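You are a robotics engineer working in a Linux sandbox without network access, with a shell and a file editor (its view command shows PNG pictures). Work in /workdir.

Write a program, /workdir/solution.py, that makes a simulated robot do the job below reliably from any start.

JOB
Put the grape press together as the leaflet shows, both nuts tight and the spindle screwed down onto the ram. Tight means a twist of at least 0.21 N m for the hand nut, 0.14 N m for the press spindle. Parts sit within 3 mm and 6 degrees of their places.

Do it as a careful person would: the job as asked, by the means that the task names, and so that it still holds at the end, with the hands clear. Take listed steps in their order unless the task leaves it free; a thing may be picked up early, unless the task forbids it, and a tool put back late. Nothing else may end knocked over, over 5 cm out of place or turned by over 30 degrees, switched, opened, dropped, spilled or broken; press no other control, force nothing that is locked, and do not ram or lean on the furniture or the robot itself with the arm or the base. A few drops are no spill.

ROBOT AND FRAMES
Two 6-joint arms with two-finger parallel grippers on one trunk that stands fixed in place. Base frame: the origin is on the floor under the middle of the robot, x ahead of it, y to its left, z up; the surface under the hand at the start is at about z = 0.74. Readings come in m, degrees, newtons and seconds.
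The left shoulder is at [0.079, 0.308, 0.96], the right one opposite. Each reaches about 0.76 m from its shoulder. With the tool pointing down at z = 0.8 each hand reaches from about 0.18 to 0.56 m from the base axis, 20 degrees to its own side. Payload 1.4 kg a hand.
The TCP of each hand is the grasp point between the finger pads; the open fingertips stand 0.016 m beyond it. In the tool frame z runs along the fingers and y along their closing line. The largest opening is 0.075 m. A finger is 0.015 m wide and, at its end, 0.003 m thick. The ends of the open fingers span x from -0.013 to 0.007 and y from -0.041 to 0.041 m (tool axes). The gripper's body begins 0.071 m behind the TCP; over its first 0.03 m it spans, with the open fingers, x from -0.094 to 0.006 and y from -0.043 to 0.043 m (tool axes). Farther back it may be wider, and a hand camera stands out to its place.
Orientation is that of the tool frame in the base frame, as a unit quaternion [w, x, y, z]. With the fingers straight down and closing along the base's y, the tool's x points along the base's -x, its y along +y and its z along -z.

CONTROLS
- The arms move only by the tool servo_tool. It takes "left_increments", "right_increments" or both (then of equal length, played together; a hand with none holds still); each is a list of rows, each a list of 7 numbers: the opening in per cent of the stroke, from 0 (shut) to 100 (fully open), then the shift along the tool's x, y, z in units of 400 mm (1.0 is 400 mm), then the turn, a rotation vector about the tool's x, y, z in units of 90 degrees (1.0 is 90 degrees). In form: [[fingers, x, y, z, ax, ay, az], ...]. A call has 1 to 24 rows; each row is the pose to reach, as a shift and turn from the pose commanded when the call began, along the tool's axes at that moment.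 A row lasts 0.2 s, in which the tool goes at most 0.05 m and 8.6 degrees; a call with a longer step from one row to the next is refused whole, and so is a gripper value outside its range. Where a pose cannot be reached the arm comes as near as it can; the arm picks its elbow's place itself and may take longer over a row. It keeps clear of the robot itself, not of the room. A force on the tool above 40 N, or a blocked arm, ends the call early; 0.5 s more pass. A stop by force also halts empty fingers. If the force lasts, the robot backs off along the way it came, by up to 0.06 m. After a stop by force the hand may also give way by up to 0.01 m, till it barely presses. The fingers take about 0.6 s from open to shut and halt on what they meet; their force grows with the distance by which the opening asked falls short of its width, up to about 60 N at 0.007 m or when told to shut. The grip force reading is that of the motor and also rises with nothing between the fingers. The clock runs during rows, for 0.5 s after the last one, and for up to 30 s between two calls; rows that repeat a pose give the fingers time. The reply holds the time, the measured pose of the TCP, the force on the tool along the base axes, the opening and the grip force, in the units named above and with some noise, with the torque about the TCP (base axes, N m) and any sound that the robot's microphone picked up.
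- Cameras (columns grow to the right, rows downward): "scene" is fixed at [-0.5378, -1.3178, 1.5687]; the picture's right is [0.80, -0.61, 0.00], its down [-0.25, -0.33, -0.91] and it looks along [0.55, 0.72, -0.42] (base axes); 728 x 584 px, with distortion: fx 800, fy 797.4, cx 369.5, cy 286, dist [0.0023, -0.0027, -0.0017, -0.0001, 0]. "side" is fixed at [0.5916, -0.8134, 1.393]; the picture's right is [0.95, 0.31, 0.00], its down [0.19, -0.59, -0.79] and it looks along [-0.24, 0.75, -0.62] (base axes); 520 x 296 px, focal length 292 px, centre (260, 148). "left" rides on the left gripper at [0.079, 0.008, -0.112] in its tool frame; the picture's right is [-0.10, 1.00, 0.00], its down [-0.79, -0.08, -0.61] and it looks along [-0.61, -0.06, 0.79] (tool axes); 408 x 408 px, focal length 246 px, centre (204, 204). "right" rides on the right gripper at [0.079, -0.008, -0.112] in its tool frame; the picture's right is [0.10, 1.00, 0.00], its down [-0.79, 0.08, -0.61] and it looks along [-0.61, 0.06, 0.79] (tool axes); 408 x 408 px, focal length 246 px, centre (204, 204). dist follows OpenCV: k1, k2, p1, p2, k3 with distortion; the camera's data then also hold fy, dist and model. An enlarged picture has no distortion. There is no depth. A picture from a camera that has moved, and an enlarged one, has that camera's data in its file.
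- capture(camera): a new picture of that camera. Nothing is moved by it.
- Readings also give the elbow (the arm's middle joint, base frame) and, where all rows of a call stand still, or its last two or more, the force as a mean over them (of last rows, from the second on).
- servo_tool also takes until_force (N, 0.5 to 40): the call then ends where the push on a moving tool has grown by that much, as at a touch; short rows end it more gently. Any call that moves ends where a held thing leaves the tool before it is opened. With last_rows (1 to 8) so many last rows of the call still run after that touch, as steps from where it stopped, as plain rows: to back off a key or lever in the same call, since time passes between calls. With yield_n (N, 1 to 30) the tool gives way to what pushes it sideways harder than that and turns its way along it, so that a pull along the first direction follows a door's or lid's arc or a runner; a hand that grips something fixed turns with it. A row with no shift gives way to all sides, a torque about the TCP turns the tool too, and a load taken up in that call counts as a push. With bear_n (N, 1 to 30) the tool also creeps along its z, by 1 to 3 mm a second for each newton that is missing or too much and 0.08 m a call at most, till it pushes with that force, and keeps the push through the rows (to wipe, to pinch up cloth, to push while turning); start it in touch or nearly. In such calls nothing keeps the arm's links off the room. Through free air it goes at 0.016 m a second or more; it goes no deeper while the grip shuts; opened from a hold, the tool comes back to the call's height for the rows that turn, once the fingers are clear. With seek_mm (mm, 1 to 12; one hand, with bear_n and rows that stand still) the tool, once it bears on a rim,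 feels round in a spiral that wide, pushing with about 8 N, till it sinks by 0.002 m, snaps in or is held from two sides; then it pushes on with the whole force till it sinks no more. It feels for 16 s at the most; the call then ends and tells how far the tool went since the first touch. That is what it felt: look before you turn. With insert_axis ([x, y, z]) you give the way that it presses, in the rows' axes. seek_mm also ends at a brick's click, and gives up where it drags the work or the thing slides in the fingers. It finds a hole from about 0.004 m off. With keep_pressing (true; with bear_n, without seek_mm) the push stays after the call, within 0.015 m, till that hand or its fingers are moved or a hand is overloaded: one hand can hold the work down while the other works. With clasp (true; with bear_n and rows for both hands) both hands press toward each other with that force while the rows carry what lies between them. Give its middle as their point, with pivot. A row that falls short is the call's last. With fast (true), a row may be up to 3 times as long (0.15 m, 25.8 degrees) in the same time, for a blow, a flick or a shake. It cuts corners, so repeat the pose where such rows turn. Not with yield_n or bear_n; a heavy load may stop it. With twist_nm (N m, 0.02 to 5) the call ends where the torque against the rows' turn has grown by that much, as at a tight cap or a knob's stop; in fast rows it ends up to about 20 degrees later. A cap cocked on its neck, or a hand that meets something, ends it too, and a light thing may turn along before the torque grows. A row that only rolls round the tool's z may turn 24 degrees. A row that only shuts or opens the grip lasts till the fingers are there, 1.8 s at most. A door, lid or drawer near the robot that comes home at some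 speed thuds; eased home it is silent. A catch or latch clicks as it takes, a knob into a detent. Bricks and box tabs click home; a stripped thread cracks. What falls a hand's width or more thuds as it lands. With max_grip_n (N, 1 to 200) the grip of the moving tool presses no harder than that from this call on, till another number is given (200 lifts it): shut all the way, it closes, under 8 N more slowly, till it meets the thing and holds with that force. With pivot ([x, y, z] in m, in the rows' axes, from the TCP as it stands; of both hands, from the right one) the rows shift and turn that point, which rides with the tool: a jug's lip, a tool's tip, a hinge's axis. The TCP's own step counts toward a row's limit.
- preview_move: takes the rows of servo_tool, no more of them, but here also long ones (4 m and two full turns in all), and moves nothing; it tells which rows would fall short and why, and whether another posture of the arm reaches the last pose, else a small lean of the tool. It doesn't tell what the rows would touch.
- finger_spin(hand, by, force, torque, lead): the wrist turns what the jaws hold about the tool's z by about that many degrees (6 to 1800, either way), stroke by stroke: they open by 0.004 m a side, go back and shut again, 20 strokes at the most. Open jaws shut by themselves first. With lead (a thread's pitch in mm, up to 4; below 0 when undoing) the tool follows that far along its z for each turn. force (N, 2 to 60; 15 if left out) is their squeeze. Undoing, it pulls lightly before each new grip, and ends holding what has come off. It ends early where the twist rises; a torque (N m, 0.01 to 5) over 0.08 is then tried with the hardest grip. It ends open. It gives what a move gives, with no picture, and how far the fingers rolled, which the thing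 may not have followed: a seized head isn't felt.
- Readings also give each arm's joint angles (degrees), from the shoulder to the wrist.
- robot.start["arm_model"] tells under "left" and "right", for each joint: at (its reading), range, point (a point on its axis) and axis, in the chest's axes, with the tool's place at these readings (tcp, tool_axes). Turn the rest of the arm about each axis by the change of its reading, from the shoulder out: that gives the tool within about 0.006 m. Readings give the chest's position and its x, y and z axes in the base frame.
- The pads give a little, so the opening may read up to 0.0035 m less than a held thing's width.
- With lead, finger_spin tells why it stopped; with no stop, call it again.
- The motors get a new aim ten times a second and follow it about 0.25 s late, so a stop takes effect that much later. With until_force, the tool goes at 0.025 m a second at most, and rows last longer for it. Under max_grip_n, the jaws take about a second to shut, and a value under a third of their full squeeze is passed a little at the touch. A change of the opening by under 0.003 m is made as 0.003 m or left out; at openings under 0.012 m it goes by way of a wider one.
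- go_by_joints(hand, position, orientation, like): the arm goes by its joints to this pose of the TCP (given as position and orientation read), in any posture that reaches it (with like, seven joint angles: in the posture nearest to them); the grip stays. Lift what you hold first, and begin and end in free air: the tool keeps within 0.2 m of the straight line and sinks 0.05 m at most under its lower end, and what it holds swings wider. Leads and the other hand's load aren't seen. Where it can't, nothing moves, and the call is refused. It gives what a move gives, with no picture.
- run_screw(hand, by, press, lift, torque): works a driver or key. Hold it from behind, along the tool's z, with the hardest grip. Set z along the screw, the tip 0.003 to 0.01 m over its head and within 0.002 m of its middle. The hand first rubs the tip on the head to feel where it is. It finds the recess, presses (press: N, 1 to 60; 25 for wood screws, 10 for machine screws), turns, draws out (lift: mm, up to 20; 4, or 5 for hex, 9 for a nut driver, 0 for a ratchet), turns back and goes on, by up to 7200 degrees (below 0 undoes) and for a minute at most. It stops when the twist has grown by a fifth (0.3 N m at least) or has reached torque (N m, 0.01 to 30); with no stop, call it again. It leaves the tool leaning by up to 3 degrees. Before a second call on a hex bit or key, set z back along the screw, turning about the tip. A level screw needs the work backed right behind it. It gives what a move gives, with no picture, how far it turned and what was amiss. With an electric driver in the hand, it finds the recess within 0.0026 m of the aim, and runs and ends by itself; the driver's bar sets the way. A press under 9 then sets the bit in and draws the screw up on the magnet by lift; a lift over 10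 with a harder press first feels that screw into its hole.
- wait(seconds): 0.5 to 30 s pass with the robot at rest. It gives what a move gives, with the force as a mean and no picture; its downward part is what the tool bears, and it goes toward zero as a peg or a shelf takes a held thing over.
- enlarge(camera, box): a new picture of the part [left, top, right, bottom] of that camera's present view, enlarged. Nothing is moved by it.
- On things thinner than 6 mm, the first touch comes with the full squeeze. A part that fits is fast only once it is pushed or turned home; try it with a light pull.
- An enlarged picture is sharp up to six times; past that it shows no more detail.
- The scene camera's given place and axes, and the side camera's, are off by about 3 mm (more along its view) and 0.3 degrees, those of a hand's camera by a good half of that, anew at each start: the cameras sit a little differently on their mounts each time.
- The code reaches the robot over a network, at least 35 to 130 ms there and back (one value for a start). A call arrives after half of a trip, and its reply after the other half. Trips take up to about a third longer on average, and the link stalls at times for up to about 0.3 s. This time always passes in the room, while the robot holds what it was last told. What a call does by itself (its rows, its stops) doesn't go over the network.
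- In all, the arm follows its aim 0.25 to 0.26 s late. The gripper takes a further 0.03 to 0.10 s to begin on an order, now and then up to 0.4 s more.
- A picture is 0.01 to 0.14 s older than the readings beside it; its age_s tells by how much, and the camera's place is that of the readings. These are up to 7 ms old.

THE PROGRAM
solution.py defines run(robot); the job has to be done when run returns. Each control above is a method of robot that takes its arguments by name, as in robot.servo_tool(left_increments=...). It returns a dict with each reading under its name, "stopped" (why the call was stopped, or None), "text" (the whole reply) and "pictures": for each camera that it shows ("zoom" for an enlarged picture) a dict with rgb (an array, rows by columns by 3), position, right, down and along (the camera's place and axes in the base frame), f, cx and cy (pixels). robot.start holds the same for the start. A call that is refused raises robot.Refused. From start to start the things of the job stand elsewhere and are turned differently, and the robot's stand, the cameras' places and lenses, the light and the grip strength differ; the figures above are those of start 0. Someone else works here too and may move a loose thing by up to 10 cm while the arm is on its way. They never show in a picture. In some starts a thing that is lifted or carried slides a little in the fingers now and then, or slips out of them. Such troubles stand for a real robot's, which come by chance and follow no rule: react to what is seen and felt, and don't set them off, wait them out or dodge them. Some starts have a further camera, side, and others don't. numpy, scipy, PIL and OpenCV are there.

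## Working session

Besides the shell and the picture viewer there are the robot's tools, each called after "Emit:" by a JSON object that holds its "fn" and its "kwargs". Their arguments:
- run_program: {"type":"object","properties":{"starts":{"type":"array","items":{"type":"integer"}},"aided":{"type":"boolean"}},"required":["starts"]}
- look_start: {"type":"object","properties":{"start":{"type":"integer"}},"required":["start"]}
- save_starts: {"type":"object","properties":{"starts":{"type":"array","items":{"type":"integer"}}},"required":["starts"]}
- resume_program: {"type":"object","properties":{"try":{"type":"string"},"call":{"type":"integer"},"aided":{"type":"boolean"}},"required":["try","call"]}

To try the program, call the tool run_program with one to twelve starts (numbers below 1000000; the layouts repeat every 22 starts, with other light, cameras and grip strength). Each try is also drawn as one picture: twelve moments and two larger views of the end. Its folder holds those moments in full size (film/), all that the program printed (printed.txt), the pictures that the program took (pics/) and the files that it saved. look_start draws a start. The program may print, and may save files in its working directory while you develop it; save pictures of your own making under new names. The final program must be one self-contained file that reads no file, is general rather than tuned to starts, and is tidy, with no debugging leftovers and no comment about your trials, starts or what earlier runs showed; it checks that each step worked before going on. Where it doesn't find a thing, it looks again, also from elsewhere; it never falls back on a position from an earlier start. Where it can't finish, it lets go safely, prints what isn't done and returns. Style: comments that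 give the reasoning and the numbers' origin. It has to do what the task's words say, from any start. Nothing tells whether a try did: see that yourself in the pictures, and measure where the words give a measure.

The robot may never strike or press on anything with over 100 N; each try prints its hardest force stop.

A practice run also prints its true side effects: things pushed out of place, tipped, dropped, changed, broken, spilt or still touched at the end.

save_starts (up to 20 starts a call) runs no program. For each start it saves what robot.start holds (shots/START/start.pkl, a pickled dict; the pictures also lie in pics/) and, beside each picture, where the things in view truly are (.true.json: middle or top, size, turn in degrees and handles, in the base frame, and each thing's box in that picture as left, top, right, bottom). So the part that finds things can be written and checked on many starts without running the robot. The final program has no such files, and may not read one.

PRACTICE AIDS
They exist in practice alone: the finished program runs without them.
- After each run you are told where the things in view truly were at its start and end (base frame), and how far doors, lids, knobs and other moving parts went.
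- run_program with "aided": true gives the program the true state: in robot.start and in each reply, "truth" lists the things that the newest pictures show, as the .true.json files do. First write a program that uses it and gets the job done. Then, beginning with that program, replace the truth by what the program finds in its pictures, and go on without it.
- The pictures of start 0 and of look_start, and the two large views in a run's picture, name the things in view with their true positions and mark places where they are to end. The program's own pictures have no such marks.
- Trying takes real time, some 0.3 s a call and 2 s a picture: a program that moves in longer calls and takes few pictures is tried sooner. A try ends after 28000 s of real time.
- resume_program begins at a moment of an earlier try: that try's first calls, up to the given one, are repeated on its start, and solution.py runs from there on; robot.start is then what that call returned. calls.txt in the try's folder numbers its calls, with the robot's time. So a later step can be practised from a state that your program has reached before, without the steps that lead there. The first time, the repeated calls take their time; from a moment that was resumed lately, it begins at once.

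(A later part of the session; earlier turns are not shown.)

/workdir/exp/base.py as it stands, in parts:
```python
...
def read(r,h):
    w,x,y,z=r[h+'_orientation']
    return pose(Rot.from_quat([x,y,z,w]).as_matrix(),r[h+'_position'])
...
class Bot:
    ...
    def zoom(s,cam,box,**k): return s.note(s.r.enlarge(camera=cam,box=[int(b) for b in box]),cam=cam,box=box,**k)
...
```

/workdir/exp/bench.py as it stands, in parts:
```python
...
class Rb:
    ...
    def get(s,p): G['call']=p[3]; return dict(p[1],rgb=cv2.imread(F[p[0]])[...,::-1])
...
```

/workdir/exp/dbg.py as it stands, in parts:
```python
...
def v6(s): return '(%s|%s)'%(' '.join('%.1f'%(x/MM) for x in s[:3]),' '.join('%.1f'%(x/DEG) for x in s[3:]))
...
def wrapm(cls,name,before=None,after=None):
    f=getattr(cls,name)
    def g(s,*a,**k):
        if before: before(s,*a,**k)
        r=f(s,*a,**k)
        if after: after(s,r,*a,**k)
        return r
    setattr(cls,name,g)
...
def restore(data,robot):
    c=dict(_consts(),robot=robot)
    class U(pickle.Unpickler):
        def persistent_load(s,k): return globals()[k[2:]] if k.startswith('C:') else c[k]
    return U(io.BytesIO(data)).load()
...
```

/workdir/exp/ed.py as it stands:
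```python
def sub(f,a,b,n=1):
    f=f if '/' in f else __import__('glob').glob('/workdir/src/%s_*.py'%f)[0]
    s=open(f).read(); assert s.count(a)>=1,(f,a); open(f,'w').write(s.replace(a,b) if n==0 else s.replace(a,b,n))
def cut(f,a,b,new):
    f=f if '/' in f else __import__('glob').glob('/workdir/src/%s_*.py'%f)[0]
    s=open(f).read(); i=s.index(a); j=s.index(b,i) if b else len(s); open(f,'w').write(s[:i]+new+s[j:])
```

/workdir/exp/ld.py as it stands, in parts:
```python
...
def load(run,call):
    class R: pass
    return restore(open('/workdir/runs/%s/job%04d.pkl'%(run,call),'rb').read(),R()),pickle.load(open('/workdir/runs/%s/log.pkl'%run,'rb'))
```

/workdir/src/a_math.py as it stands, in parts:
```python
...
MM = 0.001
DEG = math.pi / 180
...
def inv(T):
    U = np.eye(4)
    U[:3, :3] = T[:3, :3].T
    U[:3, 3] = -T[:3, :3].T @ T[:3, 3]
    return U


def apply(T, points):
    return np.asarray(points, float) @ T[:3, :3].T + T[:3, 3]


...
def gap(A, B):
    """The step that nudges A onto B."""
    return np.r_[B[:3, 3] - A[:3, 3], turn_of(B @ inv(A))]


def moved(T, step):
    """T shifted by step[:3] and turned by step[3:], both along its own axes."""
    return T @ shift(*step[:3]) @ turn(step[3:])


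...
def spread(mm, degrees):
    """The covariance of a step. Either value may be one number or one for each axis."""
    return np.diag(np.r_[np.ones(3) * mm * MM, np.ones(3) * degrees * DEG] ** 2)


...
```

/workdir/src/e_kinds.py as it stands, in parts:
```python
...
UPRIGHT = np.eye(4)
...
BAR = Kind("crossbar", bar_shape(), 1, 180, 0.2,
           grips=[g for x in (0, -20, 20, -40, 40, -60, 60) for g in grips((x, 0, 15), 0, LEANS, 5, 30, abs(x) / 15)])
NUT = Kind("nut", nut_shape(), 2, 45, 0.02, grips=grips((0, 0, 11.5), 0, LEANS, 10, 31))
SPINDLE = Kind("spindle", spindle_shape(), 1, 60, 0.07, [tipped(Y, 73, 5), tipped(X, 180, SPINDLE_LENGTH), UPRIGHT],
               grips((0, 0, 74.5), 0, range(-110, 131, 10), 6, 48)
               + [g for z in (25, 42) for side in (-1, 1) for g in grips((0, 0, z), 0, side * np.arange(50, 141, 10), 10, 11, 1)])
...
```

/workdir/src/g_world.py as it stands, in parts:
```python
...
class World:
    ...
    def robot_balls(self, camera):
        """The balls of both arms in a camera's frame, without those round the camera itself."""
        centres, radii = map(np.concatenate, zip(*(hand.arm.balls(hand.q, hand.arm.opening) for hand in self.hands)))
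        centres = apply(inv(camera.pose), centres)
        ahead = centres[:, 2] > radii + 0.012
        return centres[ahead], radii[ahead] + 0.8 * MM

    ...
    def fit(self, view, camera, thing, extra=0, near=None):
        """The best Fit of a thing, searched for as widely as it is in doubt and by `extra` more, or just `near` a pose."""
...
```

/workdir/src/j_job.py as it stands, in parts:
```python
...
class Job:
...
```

View /workdir/mine/m.png

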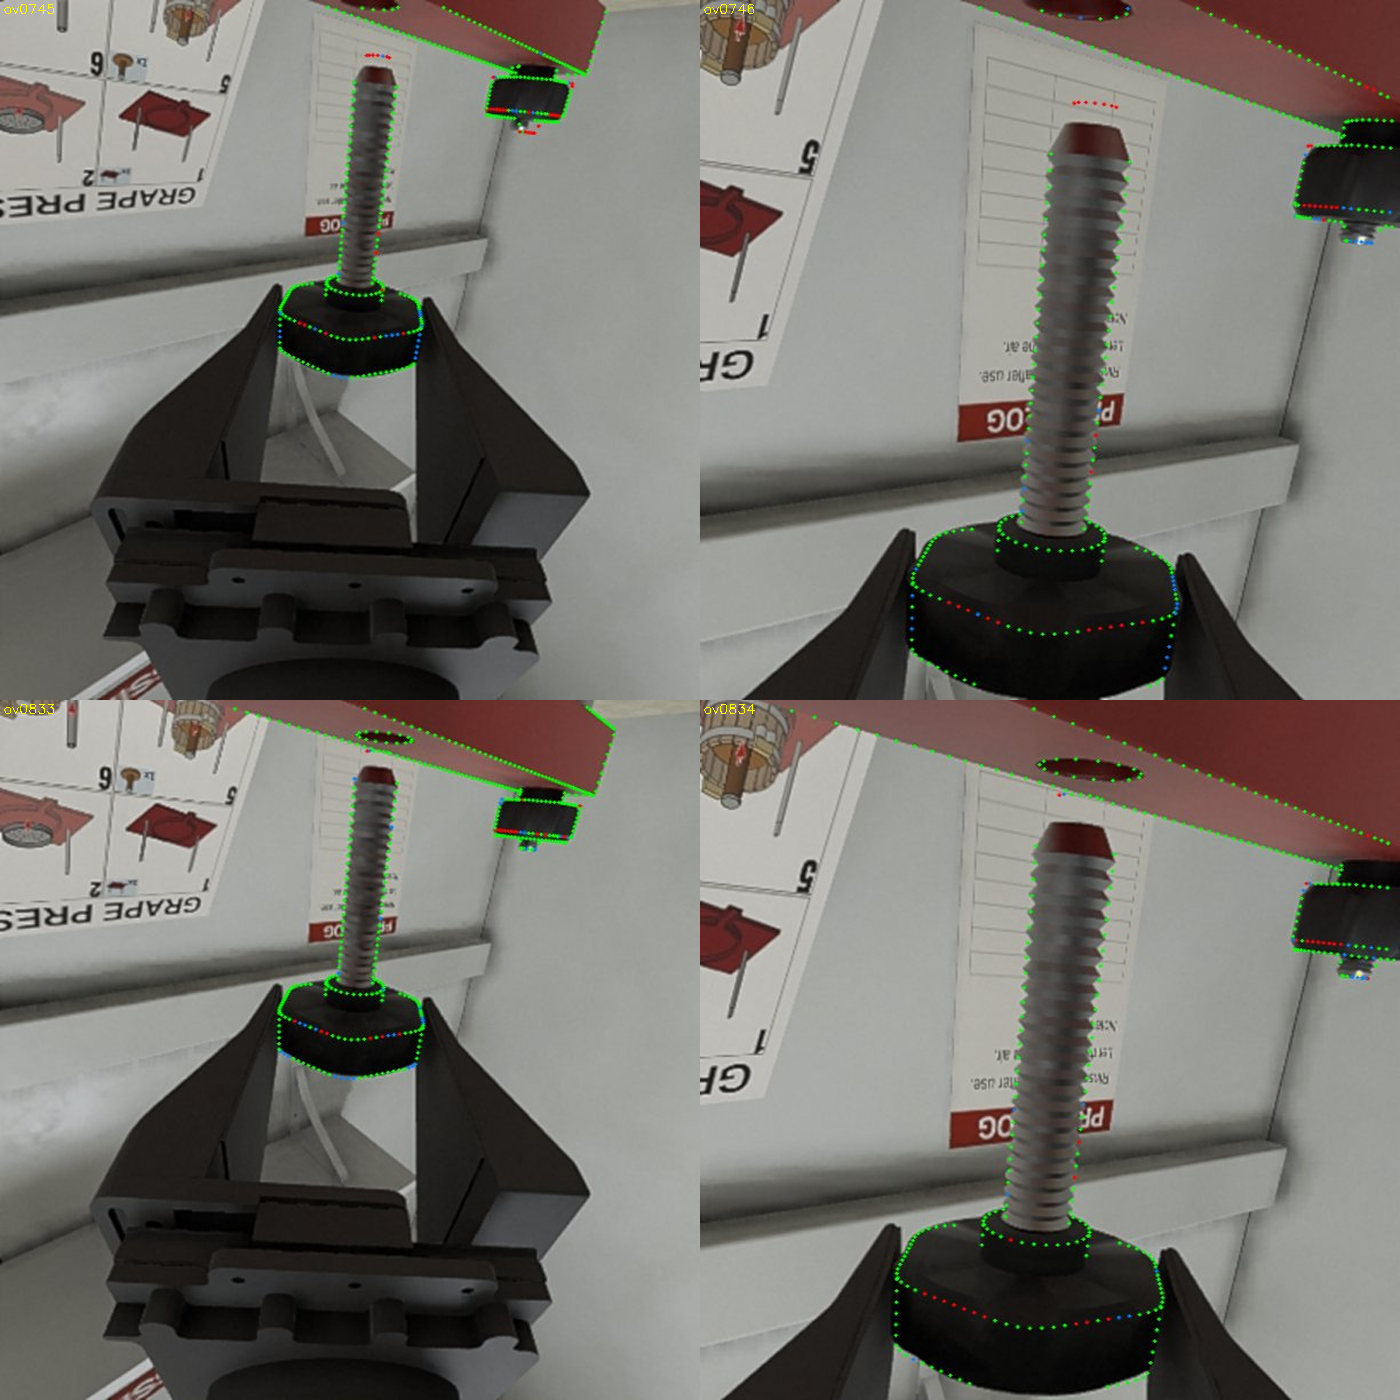

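```bash
cd /workdir && python3 - <<'P'
import pickle,numpy as np,sys,json,glob
s,EV=pickle.load(open('runs/023_start0/events.pkl','rb'))
for e in EV:
    if e['name']=='study' and e['call'] in (729,744,832):
        for t in e['truth']:
            if t['name'] in('press spindle','crossbar'): print(e['call'],{k:v for k,v in t.items() if k not in('box',)})
for st in (3,6,0):
  for f in glob.glob('shots/%d/pics/*scene*.true.json'%st):
    d=json.load(open(f)); d=d['things'] if isinstance(d,dict) else d
    print(st,[t for t in d if t['name']=='press spindle'])
P
sed -n 60,100p src/c_shapes.py; cat exp/x_res.py | head -40; cat exp/res.py | head -40
```

```text
729 {'name': 'crossbar', 'centre': [0.479, 0.045, 0.877], 'size': [0.236, 0.03, 0.022], 'yaw': 85.0, 'tilt': 0, 'foot_top_z': [0.866, 0.888]}
729 {'name': 'press spindle', 'centre': [0.426, -0.438, 0.757], 'size': [0.05, 0.05, 0.082], 'yaw': 75.0, 'tilt': 73, 'foot_top_z': [0.713, 0.801]}
744 {'name': 'crossbar', 'centre': [0.479, 0.045, 0.877], 'size': [0.236, 0.03, 0.022], 'yaw': 85.0, 'tilt': 0, 'foot_top_z': [0.866, 0.888]}
744 {'name': 'press spindle', 'centre': [0.479, 0.05, 0.941], 'size': [0.05, 0.05, 0.082], 'yaw': -165.0, 'tilt': 1, 'foot_top_z': [0.9, 0.983]}
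832 {'name': 'crossbar', 'centre': [0.479, 0.045, 0.877], 'size': [0.236, 0.03, 0.022], 'yaw': 85.0, 'tilt': 0, 'foot_top_z': [0.866, 0.888]}
832 {'name': 'press spindle', 'centre': [0.484, 0.048, 0.934], 'size': [0.05, 0.05, 0.082], 'yaw': -165.0, 'tilt': 1, 'foot_top_z': [0.893, 0.976]}
3 [{'name': 'press spindle', 'centre': [0.552, -0.195, 0.781], 'size': [0.05, 0.05, 0.082], 'yaw': 35.0, 'tilt': 180, 'foot_top_z': [0.74, 0.822], 'box': [404, 338, 433, 385]}]
6 [{'name': 'press spindle', 'centre': [0.575, -0.209, 0.781], 'size': [0.05, 0.05, 0.082], 'yaw': -126.0, 'tilt': 0, 'foot_top_z': [0.74, 0.822], 'box': [434, 414, 483, 489]}]
0 [{'name': 'press spindle', 'centre': [0.426, -0.438, 0.757], 'size': [0.05, 0.05, 0.082], 'yaw': 75.0, 'tilt': 73, 'foot_top_z': [0.713, 0.801], 'box': [473, 381, 518, 409]}]
        self.edge(centre + radius * out, np.cross(Z, out), out * a[0] + Z * a[1], out * b[0] + Z * b[1], length, bevel)

    def hole(self, x, y, z, radius, face=UP):
        self.arc((x, y, z), radius, face, face)

    def solid(self, stuff, low, high, ring=(0, 0, 0, ENDLESS)):
        self.solids.append([*low, *high, *ring, stuff])

    def ring(self, stuff, x, y, inner, outer, bottom, top, from_x=-ENDLESS):
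        self.solid(stuff, (max(x - outer, from_x), y - outer, bottom), (x + outer, y + outer, top), (x, y, inner, outer))

    def cylinder(self, stuff, x, y, radius, bottom, top, ends=(DOWN, UP), bore=0):
        for side in (-1, 1):
            self.line((x, y, bottom), (x, y, top), 0 * Z, 0 * Z, radius, side)
        for end in ends:
            self.arc((x, y, top if end == UP else bottom), radius, OUT, end)
        self.ring(stuff, x, y, bore, radius, bottom, top)

    def box(self, stuff, low, high, bevel=0.0):
        corners = np.array([low, high]) + [[bevel], [-bevel]]
        for k, i, j in ((0, 1, 2), (1, 2, 0), (2, 0, 1)):
            for m, n in itertools.product((0, 1), repeat=2):
                ends = corners.astype(float)
                ends[:, i], ends[:, j] = corners[m, i], corners[n, j]
                self.line(*ends, np.eye(3)[i] * (2 * m - 1), np.eye(3)[j] * (2 * n - 1), bevel)
        self.solid(stuff, np.add(low, 0.3 * bevel), np.subtract(high, 0.3 * bevel))

    def knob(self, lobes, radius, corner, dip, bottom, top):
        """A polygon with round corners, whose sides dip in a little."""
        half = 180 / lobes
        for angle in np.arange(lobes) * 2 * half:
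            here, there = (radius - corner) * radial([angle, angle + 2 * half])
            before, after = radial([angle - half, angle + half])
            for z, end in ((bottom, DOWN), (top, UP)):
                out = after * (corner - dip) + Z * z
                self.line(here + out, there + out, after, Z * end[1])
                self.arc(here + Z * z, corner, OUT, end, angle - half, angle + half)
            self.line(here + Z * bottom, here + Z * top, before, after, corner)
        self.ring(BLACK, 0, 0, 0, (radius - corner) * math.cos(half * DEG) + corner - dip, bottom, top)

    def done(self):
# per-edge residuals at the filter's pose, in close pictures
import atexit
RES=[]
_tk=World.take
def tk(s,fit,frame,camera):
    _tk(s,fit,frame,camera)
    if isinstance(frame,Thing) and not isinstance(fit,SieveFit) and fit.scale>900:
        fit.pose=inv(camera.pose)@frame.pose; o=fit.samples(fit.view,fit.shape)
        if len(o.points)<8: return
        px,nr,dr=trace(fit.view,fit.pose,o); off,cl=fit.view.edges_near(px,nr,max(2,.9*MM*fit.scale))
        J=slopes(fit.view,fit.pose,o.points,nr)[:,:3]
        RES.append((frame.kind.name,o.edges,o.points,J,off,cl,o.lifted-o.points))
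World.take=tk
atexit.register(lambda:pickle.dump(RES,open('/tmp/res_%s.pkl'%run_name,'wb')))
import pickle,glob,sys,numpy as np,collections
np.set_printoptions(precision=1,suppress=True,linewidth=200)
R=[r for f in glob.glob('/tmp/res_*.pkl') for r in pickle.load(open(f,'rb'))]
for name in sys.argv[1:]:
    D=collections.defaultdict(list)
    for n,e,p,J,off,cl,out in R:
        if name in n:
            for k in np.unique(e):
                m=e==k; D[k].append(np.c_[p[m],J[m],off[m],cl[m],out[m]])
    for k in sorted(D):
        a=np.vstack(D[k]); p,J,off,cl,out=a[:,:3],a[:,3:6],a[:,6],a[:,7],a[:,8:]
        if len(D[k])<6: continue
        o=out*[1,1,0]; o/=np.maximum(np.linalg.norm(o,axis=1,keepdims=True),1e-9)
        if not o.any(): o=p*[1,1,0]; o=o-(o.mean(0) if np.ptp(p[:,0])<.03 else 0); o/=np.linalg.norm(o,axis=1,keepdims=True)
        A=np.c_[(J*o).sum(1),J[:,2]]*1e-3; x=np.zeros(2)
        for _ in range(5):
            w=cl/(1+((off-A@x)/1)**2); x=np.linalg.solve(A.T@(A*w[:,None])+np.eye(2)*30,A.T@(w*off))
        print(name,k,'views',len(D[k]),'r %.1f z %.1f-%.1f'%(np.hypot(p[:,0],p[:,1]).mean()*1e3,p[:,2].min()*1e3,p[:,2].max()*1e3),'clear %.2f'%(cl>.3).mean(),'dout %.2f dz %.2f'%tuple(x),'mad %.2f'%np.median(abs(off-A@x)[cl>.3]/np.linalg.norm(J[cl>.3],axis=1)*1e3) if (cl>.3).any() else '')
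```

```bash
cd /workdir && cat exp/bench.py exp/ld.py; sed -n '/^class Fit/,/^class SieveFit/p' src/d_vision.py
```

```text
# bench.py RUN [from to] : open-loop replay of the vision events of a run with the present sources
import sys,os,glob,pickle,json,time
run_name=[a for a in sys.argv[1:] if 'start' in a][0]; nums=[int(a) for a in sys.argv[1:] if a.isdigit()]; LO,HI=(nums+[0,99999][len(nums):])
D='/workdir/runs/'+run_name; O='/tmp/b_'+run_name; os.makedirs(O,exist_ok=True); os.chdir(O)
for f in glob.glob('ov*.jpg'): os.remove(f)
exec(''.join(open(f).read() for f in sorted(glob.glob('/workdir/src/*.py')))+open('/workdir/exp/dbg.py').read())
for a in sys.argv[1:]:
    if a.endswith('.py') and 'bench' not in a: exec(open('/workdir/'+a).read())
F=[f for f in sorted(glob.glob(D+'/pics/*.png'),key=lambda f:int(f.split('/')[-1].split('_')[0])) if '/000_' not in f]; st,events=pickle.load(open(D+'/events.pkl','rb'))
class Rb:
    start=st
    def get(s,p): G['call']=p[3]; return dict(p[1],rgb=cv2.imread(F[p[0]])[...,::-1])
    def capture(s,camera):
        c=[p for p in s.pics if p[2] is None]; p=c[min(s.n,len(c)-1)]; s.n+=1; s.whole=s.get(p); return {'pictures':{camera:s.whole}}
    def enlarge(s,camera,box):
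        c=[p for p in s.pics if p[2] is not None]; d=lambda p:np.abs(np.subtract(p[2],box)).max()
        if c and d(min(c,key=d))<(0.3 if s.name=='search' else 9)*(box[2]-box[0]): return {'pictures':{'zoom':s.get(min(c,key=d))}}
        p=s.whole; k=408/(box[2]-box[0]); im=cv2.resize(p['rgb'][box[1]:box[3],box[0]:box[2]],(408,408),interpolation=cv2.INTER_CUBIC)
        return {'pictures':{'zoom':dict(p,rgb=im,f=p['f']*k,cx=(p['cx']-box[0])*k,cy=(p['cy']-box[1])*k)}}
R=Rb(); job=Job(R); G['inev']=1; t0=time.time(); first=0
snaps=sorted(f for f in glob.glob('/tmp/snap_%s_*.pkl'%run_name) if int(f[-8:-4])<=LO)
if snaps and LO: job=restore(open(snaps[-1],'rb').read(),R); first=int(snaps[-1][-8:-4]); G['job']=job
w=job.world
def thing(c):
    cand=[t for t in w.all(KINDS[c[0]]) if t.known]
    if not cand: return None
    return min(cand,key=lambda t:norm(t.middle-c[1])-(t.held and c[2]))
def place(c):
    if c is None: return None
    if c[0]=='table': return Socket(None,KINDS[c[1]],c[2])
    if c[0]=='rack': return w.racks[c[1]]
    g=job.steps[c[1]][c[2]]; return g.start if c[0]=='start' else g
last=None
for e in events:
    if e['call']<first or e['call']>HI: continue
    if e['name']=='study' and not e['thing'][2] and last!='study' and last!='release' and not LO: snapshot(job,'/tmp/snap_%s_%04d.pkl'%(run_name,e['call']))
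    last=e['name']
    if e['name']=='look' and not LO: snapshot(job,'/tmp/snap_%s_%04d.pkl'%(run_name,e['call']))
    if e['name']=='search' and all(t.known for t in w.things): continue
    for h,(q,read,o) in zip(w.hands,e['arms']): h.arm.q,h.arm.read,h.arm.opening=q,read,o
    R.pics,R.n,R.name=e['pics'],0,e['name']; G['call']=e['call']; G['truth']=e['truth']; hand=w.hands[e.get('side')=='right']
    t=thing(e['thing']) if 'thing' in e else 1
    if t is None: say('no thing',e['name'],KINDS[e['thing'][0]].name); continue
    try:
        if e['name']=='look': w.look(hand)
        elif e['name']=='search': w.search(hand); say('search: missing',[t.kind.name for t in w.things if not t.known])
        elif e['name']=='study': job.workers[hand].study(t,place(e['place']))
        elif e['name']=='glance': job.workers[hand].glance(t,place(e['place']))
        elif e['name']=='bed': w.bed(t,place(e['place']))
        elif e['name']=='grasp': say('PICK',t.kind.name); w.grasp(hand,t,Grip(e['grip'],0))
        elif e['name']=='release': say('RELEASE',t.kind.name); w.release(t,place(e['place']))
    except Trouble: pass
flush_pic(); print('%.0f s'%(time.time()-t0))
import glob,os,sys
os.chdir('/tmp')
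exec(''.join(open(f).read() for f in sorted(glob.glob(os.environ.get('SRC','/workdir/src')+'/*.py')) if 'dbg' not in f)+open('/workdir/exp/dbg.py').read())
def load(run,call):
    class R: pass
    return restore(open('/workdir/runs/%s/job%04d.pkl'%(run,call),'rb').read(),R()),pickle.load(open('/workdir/runs/%s/log.pkl'%run,'rb'))
class Fit:
    """A shape's pose fitted to a picture, from a guess whose covariance is `doubt`, or from a better `start`.

    pose      in the camera's frame
    weight    what the picture alone says of it: the inverse covariance of a step along the shape's axes
    share     how much of the outline is in view, and pixels: how long that is
    support   how much of that lies on edges of the picture
    colour    how much of the surface in view has the right colour
    """

    def __init__(self, view, shape, guess, doubt, hidden=None, start=None, reach=None):
        depth = max(apply(guess, shape.middle)[2], 0.03)
        view = view.reduced(view.focal / depth / shape.finest)
        self.view, self.shape, self.pose = view, shape, guess if start is None else start
        self.guess, self.prior = guess, np.linalg.inv(doubt)
        self.hidden = (lambda points: hidden(apply(self.pose, points))) if hidden else None
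        self.share = self.pixels = self.support = self.colour = 0.0
        self.scale = view.focal / depth
        about_middle = adjoint(shift(*-shape.middle))
        across = guess[:2, :3] @ (about_middle @ doubt @ about_middle.T)[:3, :3] @ guess[:2, :3].T
        if self.draw_in(self.scale * (reach or math.sqrt(np.linalg.eigvalsh(across)[-1]))):
            spots, eye = view.project(apply(self.pose, shape.spots)), inv(self.pose)[:3, 3]
            seen = view.inside(spots) & ~shape.hides(shape.skin, eye)
            if hidden:
                seen &= ~self.hidden(shape.skin)
            weights, (x, y) = shape.telling(eye)[seen], np.round(spots[seen]).astype(int).T
            colours = [view.stuffs[stuff][j - 1:j + 2, i - 1:i + 2].max() for stuff, i, j in zip(shape.stuff[seen], x, y)]
            self.colour = (weights @ np.array(colours) + 0.7) / (weights.sum() + 1)

    @property
    def merit(self):
        return self.support + 0.5 * self.colour

    @property
    def sure(self):
        return self.support > 0.8 and self.colour > 0.7

    def draw_in(self, sigma):
        """Scans a reduced picture some `sigma` pixels round the pose, then refines it up to full size."""
        coarse = self.view.reduced(max(sigma / 6, min(sigma / 2, self.shape.radius * self.scale / 40)))
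        sigma *= coarse.focal / self.view.focal
        reach = int(np.clip(3 * sigma, 2, WIDEST_SCAN))
        edges, colour = scan(coarse, self.shape, self.pose, reach, self.hidden)
        away = np.hypot(*np.mgrid[-reach:reach + 1, -reach:reach + 1]) / (sigma + 1)
        self.pose = shifted(coarse, self.shape, self.pose, edges + 0.3 * colour - 0.008 * away ** 2)
        levels = [self.view]
        while levels[0] is not coarse:
            levels.insert(0, levels[0].halved)
        return (all(self.refine(level, (5, 4, 3, 3) if level is coarse else (3, 2.5, 2)) for level in levels)
                and self.refine(self.view, (2, 2)))

    def samples(self, view, shape):
        """The part of the outline that the picture can show."""
        outline = shape.outline(inv(self.pose)[:3, 3])
        pixels, _, drawn = trace(view, self.pose, outline)
        seen = view.inside(pixels) & (apply(self.pose, outline.points)[:, 2] > 0.02)
        if self.hidden:
            seen[seen] = ~self.hidden(outline.lifted[seen])
        spans = lengths(outline.pieces)
        self.share, self.pixels = spans[seen].sum() / (spans.sum() + 1e-9), drawn[seen].sum()
        return outline.only(seen)

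    def step(self, view, outline, normals, off, weights):
        """A Gauss-Newton step that moves the samples by `off` pixels along their normals."""
        J = np.c_[slopes(view, self.pose, outline.points, normals), off]
        # An edge may be drawn wrong as a whole, however many pixels show it. That much is left unexplained.
        members = (outline.edges == np.unique(outline.edges)[:, None]) * weights
        sums, firm = members @ J, (EDGE_ERROR * self.scale * view.focal / self.view.focal) ** -2
        M = J.T @ (J * weights[:, None]) - sums.T @ (sums / (members.sum(axis=1)[:, None] + firm))
        self.weight, self.pull = M[:6, :6], M[:6, 6]
        step = np.linalg.solve(self.weight + self.prior, self.pull + self.prior @ step_to(self.pose, self.guess))
        self.pose, self.pull = moved(self.pose, step), self.pull - self.weight @ step

    def refine(self, view, reaches):
        """Draws the outline onto the nearest edges."""
        outline = self.samples(view, self.shape)
        if len(outline.points) < 8:
            return False
        for reach in reaches:
            pixels, normals, drawn = trace(view, self.pose, outline)
            off, clear = view.edges_near(pixels, normals, reach)
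            # Eight pixels of clear edge count as one measurement good to a pixel.
            counts = np.minimum(drawn / 8, 1)
            self.step(view, outline, normals, off, counts * clear / (1 + (off / (0.4 * reach)) ** 2))
        slack = 0.1 * MM * self.scale
        on_edge = ramp(clear, 0, 0.4) * ramp(np.abs(off), 1.8 + slack, 0.9 + slack)
        counts = counts * np.where(on_edge > 0.5, np.sqrt(outline.bound), outline.bound)
        self.support = counts @ on_edge / counts.sum() if view is self.view else 0.0
        return True


class SieveFit(Fit):
```

```bash
cd /workdir && python3 - <<'P'
exec(open('exp/ed.py').read())
sub('/workdir/exp/bench.py',"w=job.world\n","if os.environ.get('SNAP'): job=restore(open(D+'/job%04d.pkl'%int(os.environ['SNAP']),'rb').read(),R); G['job']=job; first=int(os.environ['SNAP'])\nfor t in job.world.things: t.shape=t.kind.shape\nw=job.world\n")
P
cat > exp/x_t.py <<'P'
_tk=World.take
def tk(s,fit,frame,camera):
    if isinstance(frame,Thing) and frame.kind in (BAR,SPINDLE,NUT) and G['call']>738:
        b=inv(camera.pose)@frame.pose; _tk(s,fit,frame,camera); a=inv(camera.pose)@frame.pose
        pt=np.array([0,0,22e-3]) if frame.kind is BAR else 0*Z
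        free=moved(fit.pose,np.linalg.solve(fit.weight+np.linalg.inv(spread(30,30)),fit.pull)); C=np.linalg.inv(fit.weight+np.linalg.inv(spread(30,30)))
        print(G['call'],frame.kind.name,'before',apply(b,pt)/MM,'free',apply(free,pt)/MM,'after',apply(a,pt)/MM,'sd',np.sqrt(np.diag(C))/[MM,MM,MM,DEG,DEG,DEG], v6(gap(UPRIGHT,inv(frame.local))) if frame.held else '')
    else: _tk(s,fit,frame,camera)
World.take=tk
P
export OMP_NUM_THREADS=1 OPENBLAS_NUM_THREADS=1; ls runs/023_start0/pics | head -5;  SNAP=726 python3 exp/bench.py 023_start0 726 768 exp/x_t.py; grep study /tmp/b_023_start0/say.txt | cut -c1-200
```

```text
1001_right.json
1001_right.png
1002_zoom.json
1002_zoom.png
1006_right.jsonTraceback (most recent call last):
  File "/workdir/exp/bench.py", line 20, in <module>
    R=Rb(); job=Job(R); G['inev']=1; t0=time.time(); first=0
                ~~~^^^
  File "<string>", line 2401, in g
  File "<string>", line 2260, in __init__
  File "<string>", line 1373, in __init__
KeyError: 'left'
```

```bash
cd /workdir && python3 - <<'P'
exec(open('exp/ed.py').read())
sub('/workdir/exp/bench.py',"R=Rb(); job=Job(R);","R=Rb(); job=None if os.environ.get('SNAP') else Job(R);")
P
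export OMP_NUM_THREADS=1 OPENBLAS_NUM_THREADS=1; ls runs/023_start0/pics | sort -n | head -5;  SNAP=726 python3 exp/bench.py 023_start0 726 768 exp/x_t.py; grep study /tmp/b_023_start0/say.txt | cut -c1-200
```

```text
786_right.json
786_right.png
787_zoom.json
787_zoom.png
789_right.json
739 spindle before [  7.1 -74.5 108.3] free [  7.2 -74.4 107.1] after [  7.1 -74.4 107.9] sd [1.2 0.3 0.5 0.3 0.9 2.3] (-4.2 0.6 75.2|5.3 98.6 -4.3)
742 spindle before [  7.1 -74.4 107.9] free [  7.1 -74.4 106.9] after [  7.1 -74.4 107.6] sd [1.  0.3 0.4 0.3 0.9 2.2] (-3.9 0.5 75.4|5.1 98.7 -4.1)
742 nut before [  77.7 -133.5  156.4] free [  76.5 -134.5  162.4] after [  75.1 -132.2  159. ] sd [4.8 2.6 0.7 1.3 1.3 7.5] 
743 nut before [  75.4 -132.1  159.1] free [  76.8 -135.2  163.4] after [  75.3 -132.2  159.1] sd [5.4 2.5 0.8 1.6 1.1 5.9] 
743 spindle before [  7.1 -74.4 107.6] free [  7.2 -74.4 106.5] after [  7.2 -74.4 107.3] sd [1.1 0.3 0.4 0.3 1.  2.6] (-3.6 0.5 75.5|5.0 98.7 -4.0)
745 crossbar before [  6.7 -82.9 102.5] free [  4.6 -84.1 102. ] after [  5.3 -83.7 101.9] sd [9.9 8.5 2.4 1.4 0.7 2.5] 
745 spindle before [  7.2 -74.4 107.3] free [  7.2 -74.4 107.2] after [  7.2 -74.4 107.3] sd [1.  0.3 0.4 0.3 0.9 2.1] (-3.6 0.4 75.5|4.9 98.7 -3.9)
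745 nut before [  74.3 -112.1  167.3] free [  75.7 -116.   173.4] after [  73.6 -112.4  167.6] sd [ 6.8  3.6  0.5  1.5  1.6 10. ] 
746 crossbar before [  4.9 -84.  102. ] free [  5.4 -91.9 112. ] after [  4.6 -83.9 102. ] sd [17.9 15.9  4.4  2.8  0.6  2.4] 
746 nut before [  73.5 -112.4  167.5] free [  73.4 -112.5  168.3] after [  73.3 -112.2  167.6] sd [3.8 1.8 0.3 1.1 0.9 6.8] 
746 spindle before [  7.2 -74.4 107.3] free [  7.2 -74.4 106.4] after [  7.2 -74.4 107.2] sd [1.3 0.3 0.5 0.3 1.  2.7] (-3.5 0.4 75.5|4.8 98.8 -3.8)
752 crossbar before [  7.7 -77.2 105. ] free [  9.5 -78.3 107. ] after [  8.5 -77.1 105.1] sd [3.6 3.1 0.7 0.8 0.2 1. ] 
752 spindle before [  7.2 -74.4 107.2] free [  7.1 -74.5 106.3] after [  7.2 -74.4 107. ] sd [0.9 0.3 0.3 0.3 0.9 2.2] (-3.3 0.4 75.7|4.8 98.8 -3.8)
752 nut before [  77.7 -105.2  170.3] free [  80.3 -107.   174.5] after [  78.2 -105.1  170.4] sd [4.5 2.6 0.8 1.8 3.  9.6] 
753 crossbar before [  8.8 -77.1 105.3] free [  9.7 -78.5 107.4] after [  9.2 -77.2 105.6] sd [4.5 4.1 0.9 0.7 0.4 1.8] 
753 nut before [  78.5 -105.3  170.8] free [  78.8 -105.1  170.9] after [  78.6 -105.2  170.8] sd [4.5 2.3 0.9 2.8 2.7 7.3] 
753 spindle before [  7.2 -74.4 107. ] free [  7.2 -74.4 106.1] after [  7.2 -74.4 106.8] sd [1.  0.3 0.3 0.3 1.  2.6] (-3.1 0.4 75.7|4.7 98.8 -3.7)
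761 crossbar before [  7.6 -84.  102.1] free [  8.6 -84.3 103.1] after [  8.  -83.8 102.2] sd [10.   8.4  2.3  1.4  0.7  2.5] 
761 spindle before [  7.2 -74.4 106.8] free [  7.2 -74.4 106.6] after [  7.2 -74.4 106.8] sd [1.  0.3 0.4 0.3 0.9 2.2] (-3.0 0.4 75.7|4.6 98.8 -3.6)
761 nut before [  77.1 -112.4  167.2] free [  81.  -116.3  174.2] after [  77.6 -112.3  167.4] sd [5.6 3.1 0.5 1.5 1.5 9.6] 
762 crossbar before [  8.2 -83.8 102.4] free [  8.8 -86.7 106. ] after [  8.3 -83.9 102.5] sd [8.7 7.7 2.1 1.5 0.6 2.3] 
762 nut before [  77.6 -112.4  167.5] free [  78.1 -112.3  167.6] after [  77.8 -112.3  167.5] sd [6.4 3.1 0.4 1.2 1.1 7.4] 
762 spindle before [  7.2 -74.4 106.8] free [  7.2 -74.4 106.1] after [  7.2 -74.4 106.7] sd [1.1 0.3 0.4 0.3 1.  2.6] (-2.9 0.4 75.8|4.6 98.9 -3.6)
766 crossbar before [  7.8 -78.2 102.1] free [  8.4 -79.4 103.2] after [  8.  -78.4 102. ] sd [4.5 4.  0.9 0.8 0.3 1.3] 
766 spindle before [  7.2 -74.4 106.7] free [  7.1 -74.4 106.8] after [  7.1 -74.4 106.7] sd [1.  0.3 0.4 0.3 0.9 2.2] (-2.9 0.4 75.7|4.6 98.9 -3.6)
766 nut before [  77.5 -107.   166.8] free [  79.4 -109.4  170.9] after [  77.5 -107.1  166.9] sd [5.9 3.2 0.3 1.3 1.3 9.7] 
767 crossbar before [  7.9 -78.2 102.3] free [  8.4 -79.1 103.7] after [  8.2 -78.2 102.4] sd [3.8 3.5 0.8 0.6 0.4 1.9] 
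767 nut before [  77.6 -106.8  167.3] free [  77.4 -106.5  166.8] after [  77.6 -106.8  167.3] sd [5.8 2.8 0.3 1.4 1.  7.1] 
767 spindle before [  7.1 -74.4 106.7] free [  7.2 -74.4 106.1] after [  7.2 -74.4 106.7] sd [1.2 0.3 0.5 0.3 1.  2.6] (-2.8 0.4 75.8|4.5 98.9 -3.5)
3 s
[731]   study spin ok 1.00/0.86/0.99 d3.1, z:spin ok 1.00/0.64/0.99 d0.8 tilt73
[734]   study spin ok 1.00/0.85/0.99 d0.9, z:spin ok 1.00/0.68/0.99 d0.5 tilt73
[739]   study spin ok 1.00/0.92/0.99 d1.3, z:spin ok 1.00/0.90/0.99 d0.4 tilt73
[743]   study spin ok 1.00/0.90/0.99 d0.4, z:spin ok 0.97/0.92/0.99 d0.3 miss(-2.4 3.3 48.4|0.2 -0.2 0.0) err[-2.3  1.8 -2.9] t2
[746]   study cros ok 0.30/1.00/0.95 d1.7, spin ok 1.00/0.90/0.99 d0.1, z:cros ok 0.22/0.99/0.91 d0.3, z:spin ok 0.92/0.89/0.99 d0.1 miss(0.0 3.6 27.5|-0.1 0.2 0.0) err[-2.3  2.  -1.7] t1
[753]   study cros ok 0.44/1.00/0.89 d0.8, spin ok 1.00/0.92/0.99 d0.3, z:cros ok 0.31/1.00/0.88 d0.6, z:spin ok 0.93/0.93/0.99 d0.2 miss(-0.3 -1.8 20.2|-0.0 0.2 0.0) err[-2.7  2.7 -2.1] t1
[762]   study cros ok 0.30/1.00/0.94 d0.4, spin ok 1.00/0.91/0.99 d0.1, z:cros ok 0.22/0.99/0.92 d0.1, z:spin ok 0.94/0.93/0.99 d0.1 miss(-0.9 -0.3 27.4|-0.2 -0.3 0.0) err[-2.1  2.6 -1.9] t2
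[767]   study cros ok 0.39/1.00/0.90 d0.3, spin ok 1.00/0.91/0.99 d0.0, z:cros ok 0.29/0.99/0.88 d0.3, z:spin ok 0.93/0.91/0.99 d0.1 miss(1.8 -0.5 22.5|-0.1 -0.3 0.0) err[-2.5  2.3 -1.8] t2
```

```bash
cd /workdir && sed -n '/^def trace/,/^def scan/p' src/d_vision.py | head -40; sed -n 100,150p src/c_shapes.py; sed -n '/^def nut_shape/,/^def spindle/p' src/c_shapes.py; python3 - <<'P'
import cv2,glob
F=sorted(glob.glob('/workdir/runs/023_start0/pics/*zoom.png'),key=lambda f:int(f.split('/')[-1].split('_')[0]))
import numpy as np
ims=[cv2.imread(f) for f in (F[1],F[2],F[5])]
ims=[cv2.resize(np.clip((i/255.)**0.6*255,0,255).astype('u1'),None,fx=1.6,fy=1.6,interpolation=cv2.INTER_CUBIC) for i in ims]
cv2.imwrite('/workdir/mine/m.png',np.hstack(ims))
P
```

```text
def trace(view, pose, outline):
    """Pixels, normals and lengths in pixels of edge samples."""
    pixels = view.project(apply(pose, outline.points))
    along = view.project(apply(pose, outline.points + outline.pieces)) - pixels
    return pixels, unit(along)[:, ::-1] * [1, -1], lengths(along)


def slopes(view, pose, points, normals):
    """How many pixels each point goes along its normal, for a step along the shape's axes."""
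    seen_at = apply(pose, points)
    depthward = -(normals * seen_at[:, :2]).sum(axis=1) / seen_at[:, 2]
    slope = (np.c_[normals, depthward] * view.focal / seen_at[:, 2:]) @ pose[:3, :3]
    return np.c_[slope, np.cross(points, slope)]


def variants(view, shape, pose, doubt):
    """Poses to start a fit from. It finds plain shifts by itself, but other changes of the outline only
    within some 3 pixels, so these are tried along the two ways in which the doubt warps it the most."""
    outline = shape.outline(inv(pose)[:3, 3], most=150)
    pixels, normals, _ = trace(view, pose, outline)
    shown = view.inside(pixels) & (apply(pose, outline.points)[:, 2] > 0.02)
    poses = [pose]
    if shown.sum() > 10:
        points, normals, root = outline.points[shown], normals[shown], np.linalg.cholesky(doubt)
        J = slopes(view, pose, points, normals) @ root
        shifts = np.linalg.lstsq(normals, J, rcond=0.05)[0]
        _, sizes, ways = np.linalg.svd((J - normals @ shifts) / math.sqrt(len(J)), full_matrices=False)
        depth = apply(pose, points)[:, 2].mean()
        for size, way, most in zip(sizes, ways, (5, 2)):
            count = min(round(2 * size / 2.5), most)
            for sigmas in np.setdiff1d(np.linspace(-2, 2, 2 * count + 1), 0) if count else ():
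                poses.append(shift(*-sigmas * shifts @ way * depth / view.focal, 0) @ moved(pose, sigmas * root @ way))
    return poses


def scan(view, shape, pose, reach, hidden=None):
    def done(self):
        E, S = np.vstack(self.samples), np.array(self.solids, float)
        self.points, self.tangents, self.face_a, self.face_b = (E[:, k:k + 3] for k in (0, 3, 6, 9))
        (self.bevel, self.side, self.length), self.edges = E[:, 12:15].T, E[:, 15].astype(int)
        self.low, self.high, self.axis = S[:, 0:3] * MM, S[:, 3:6] * MM, S[:, 6:8] * MM
        self.inner, self.outer = S[:, 8] * MM, S[:, 9] * MM
        self.bounds = np.array([self.low.min(axis=0), self.high.max(axis=0)])
        self.middle = self.bounds.mean(axis=0)
        # The skin: points spread evenly just over the surface; under each is a spot to take the colour at.
        cloud = np.random.default_rng(0).uniform(self.bounds[0] - MM, self.bounds[1] + MM, (12000, 3))
        self.skin = cloud[np.abs(self.distance(cloud) - MM) < 0.8 * MM][:260]
        slope = np.stack([self.distance(self.skin + e * 1e-5) - self.distance(self.skin) for e in np.eye(3)], axis=1)
        self.spots = self.skin - unit(slope) * (self.distance(self.skin)[:, None] + MM)
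        self.stuff = S[self.distances(self.skin).argmin(axis=1), 10].astype(int)
        self.bare = S[self.distances(self.points).argmin(axis=1), 10] == STEEL
        if self.marks:
            marks = np.array(self.marks)
            self.spots, self.stuff = marks[:, :3] * MM, marks[:, 3].astype(int)
            self.skin, self.middle = self.spots + Z * MM, self.spots.mean(axis=0)
        self.radius = lengths(np.vstack([self.skin, self.points]) - self.middle).max()
        self.extent = norm(np.abs(self.bounds - self.middle).max(axis=0))
        return self

    def telling(self, eye):
        """How much each spot's colour says, seen from the eye: little at a graze."""
        return TELLING[self.stuff] * np.maximum((unit(self.skin - self.spots) * unit(eye - self.spots)).sum(axis=1), 0.02)

    def distances(self, points):
        """From each point to each solid; below zero inside."""
        p = points[..., None, :]
        box = np.maximum(self.low - p, p - self.high)
        away = lengths(p[..., :2] - self.axis)
        ring = np.maximum(np.where(self.inner > 0, self.inner - away, -1), away - self.outer)
        flat = np.maximum(lengths(np.maximum(box[..., :2], 0)) + np.minimum(box[..., :2].max(axis=-1), 0), ring)
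        return np.hypot(np.maximum(flat, 0), np.maximum(box[..., 2], 0)) + np.minimum(np.maximum(flat, box[..., 2]), 0)

    def distance(self, points):
        return self.distances(points).min(axis=-1)

    def hides(self, points, eye):
        """Whether a solid lies between each point and the eye."""
        p, way = points[:, None], (eye - points + 1e-12)[:, None]
        near, far = (self.low - p) / way, (self.high - p) / way
        enter = np.maximum(np.minimum(near, far).max(axis=-1), 0)
        leave = np.minimum(np.maximum(near, far).min(axis=-1), 1)
        off, flat = p[..., :2] - self.axis, lengths(way[..., :2])
        closest = -(off * way[..., :2]).sum(axis=-1) / flat ** 2
        miss = (off ** 2).sum(axis=-1) - (closest * flat) ** 2
        outer, inner = (np.sqrt(np.maximum(r ** 2 - miss, 0)) / flat for r in (self.outer, self.inner))
        enter, leave = np.maximum(enter, closest - outer), np.minimum(leave, closest + outer)
        return ((enter < leave) & ((enter < closest - inner) | (leave > closest + inner))).any(axis=1)
def nut_shape():
    s = Shape(1.5)
    s.knob(8, 16, 3.8, 0.3, 5.2, 16.2)
    s.ring(BLACK, 0, 0, 0, 14, 15, NUT_HEIGHT - 0.2)
    s.arc(Z * NUT_HEIGHT, 14.3, OUT, UP, bevel=0.1)
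    s.cylinder(BLACK, 0, 0, 8.4, 0, 5.2, ends=(DOWN,))
    s.hole(0, 0, NUT_HEIGHT, 4.3)
    s.hole(0, 0, 0, 4.3, DOWN)
    return s.done()


def spindle_shape():
```

View /workdir/mine/m.png

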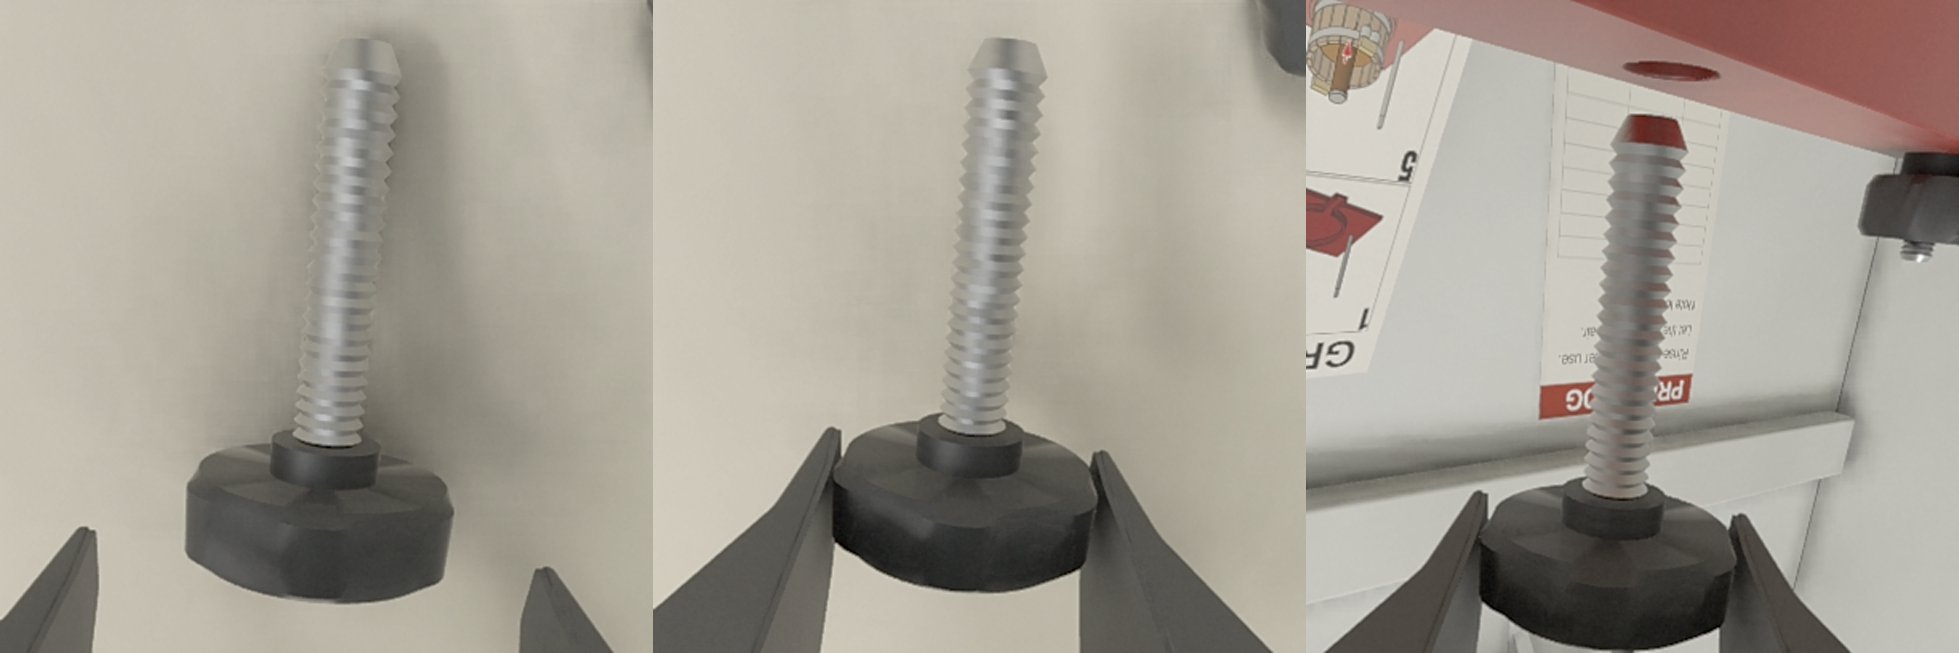

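```bash
cd /workdir && cat > exp/x_keep.py <<'P'
import atexit
KEEP=[]
_tk=World.take
def tk(s,fit,frame,camera):
    _tk(s,fit,frame,camera)
    if isinstance(frame,Thing) and frame.kind is globals()[os.environ['KIND']] and fit.scale>900:
        v=G['view']; ce,ra=s.robot_balls(camera)
        KEEP.append((G['call'],v.rgb.astype('u1'),v.focal,v.centre,inv(camera.pose)@frame.pose,ce,ra,frame.held))
World.take=tk
wrapm(World,'picture',after=lambda s,v,*a:G.update(view=v))
atexit.register(lambda:pickle.dump(KEEP,open('/tmp/keep_%s_%s.pkl'%(os.environ['KIND'],run_name),'wb')))
P
export OMP_NUM_THREADS=1 OPENBLAS_NUM_THREADS=1; KIND=SPINDLE SNAP=726 python3 exp/bench.py 023_start0 726 755 exp/x_keep.py; for r in 020_start0 020_start6 020_start8; do KIND=SPINDLE python3 exp/bench.py $r 0 130 exp/x_keep.py; done; sed -n '/^class View/,/def project/p' src/d_vision.py | head -50; python3 -c "
import pickle,glob
for f in glob.glob('/tmp/keep_SP*'): print(f,[(k[0],round(k[2]/k[4][2,3])) for k in pickle.load(open(f,'rb'))])"
```

```text
2 s
84 s
113 s
86 s
class View:
    """A picture and what is worked out from it. Poses and points are in the camera's frame."""

    def __init__(self, rgb, focal, centre):
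        self.rgb, self.focal, self.centre = np.asarray(rgb, np.float32), focal, np.asarray(centre, float)
        self.size = np.array(self.rgb.shape[1::-1])
        # Logarithms make a contrast count the same in light and shade; the 20 keeps black from being all grain.
        self.tones = cv2.GaussianBlur(np.log(self.rgb + 20), (0, 0), 0.8)
        self.blind = np.zeros(self.rgb.shape[:2], np.float32)

    @classmethod
    def of(cls, picture, balance=1):
        return cls(picture["rgb"] * np.float32(balance), picture["f"], (picture["cx"] - 0.5, picture["cy"] - 0.5))

    def project(self, points):
/tmp/keep_SPINDLE_020_start0.pkl [(15, 2479)]
/tmp/keep_SPINDLE_023_start0.pkl [(730, 1799), (731, 4205), (733, 1821), (734, 4191), (738, 2274), (739, 4368), (742, 2289), (743, 4196), (745, 2294), (746, 4277), (752, 2302), (753, 4275)]
/tmp/keep_SPINDLE_020_start6.pkl []
/tmp/keep_SPINDLE_020_start8.pkl [(12, 2873)]
```

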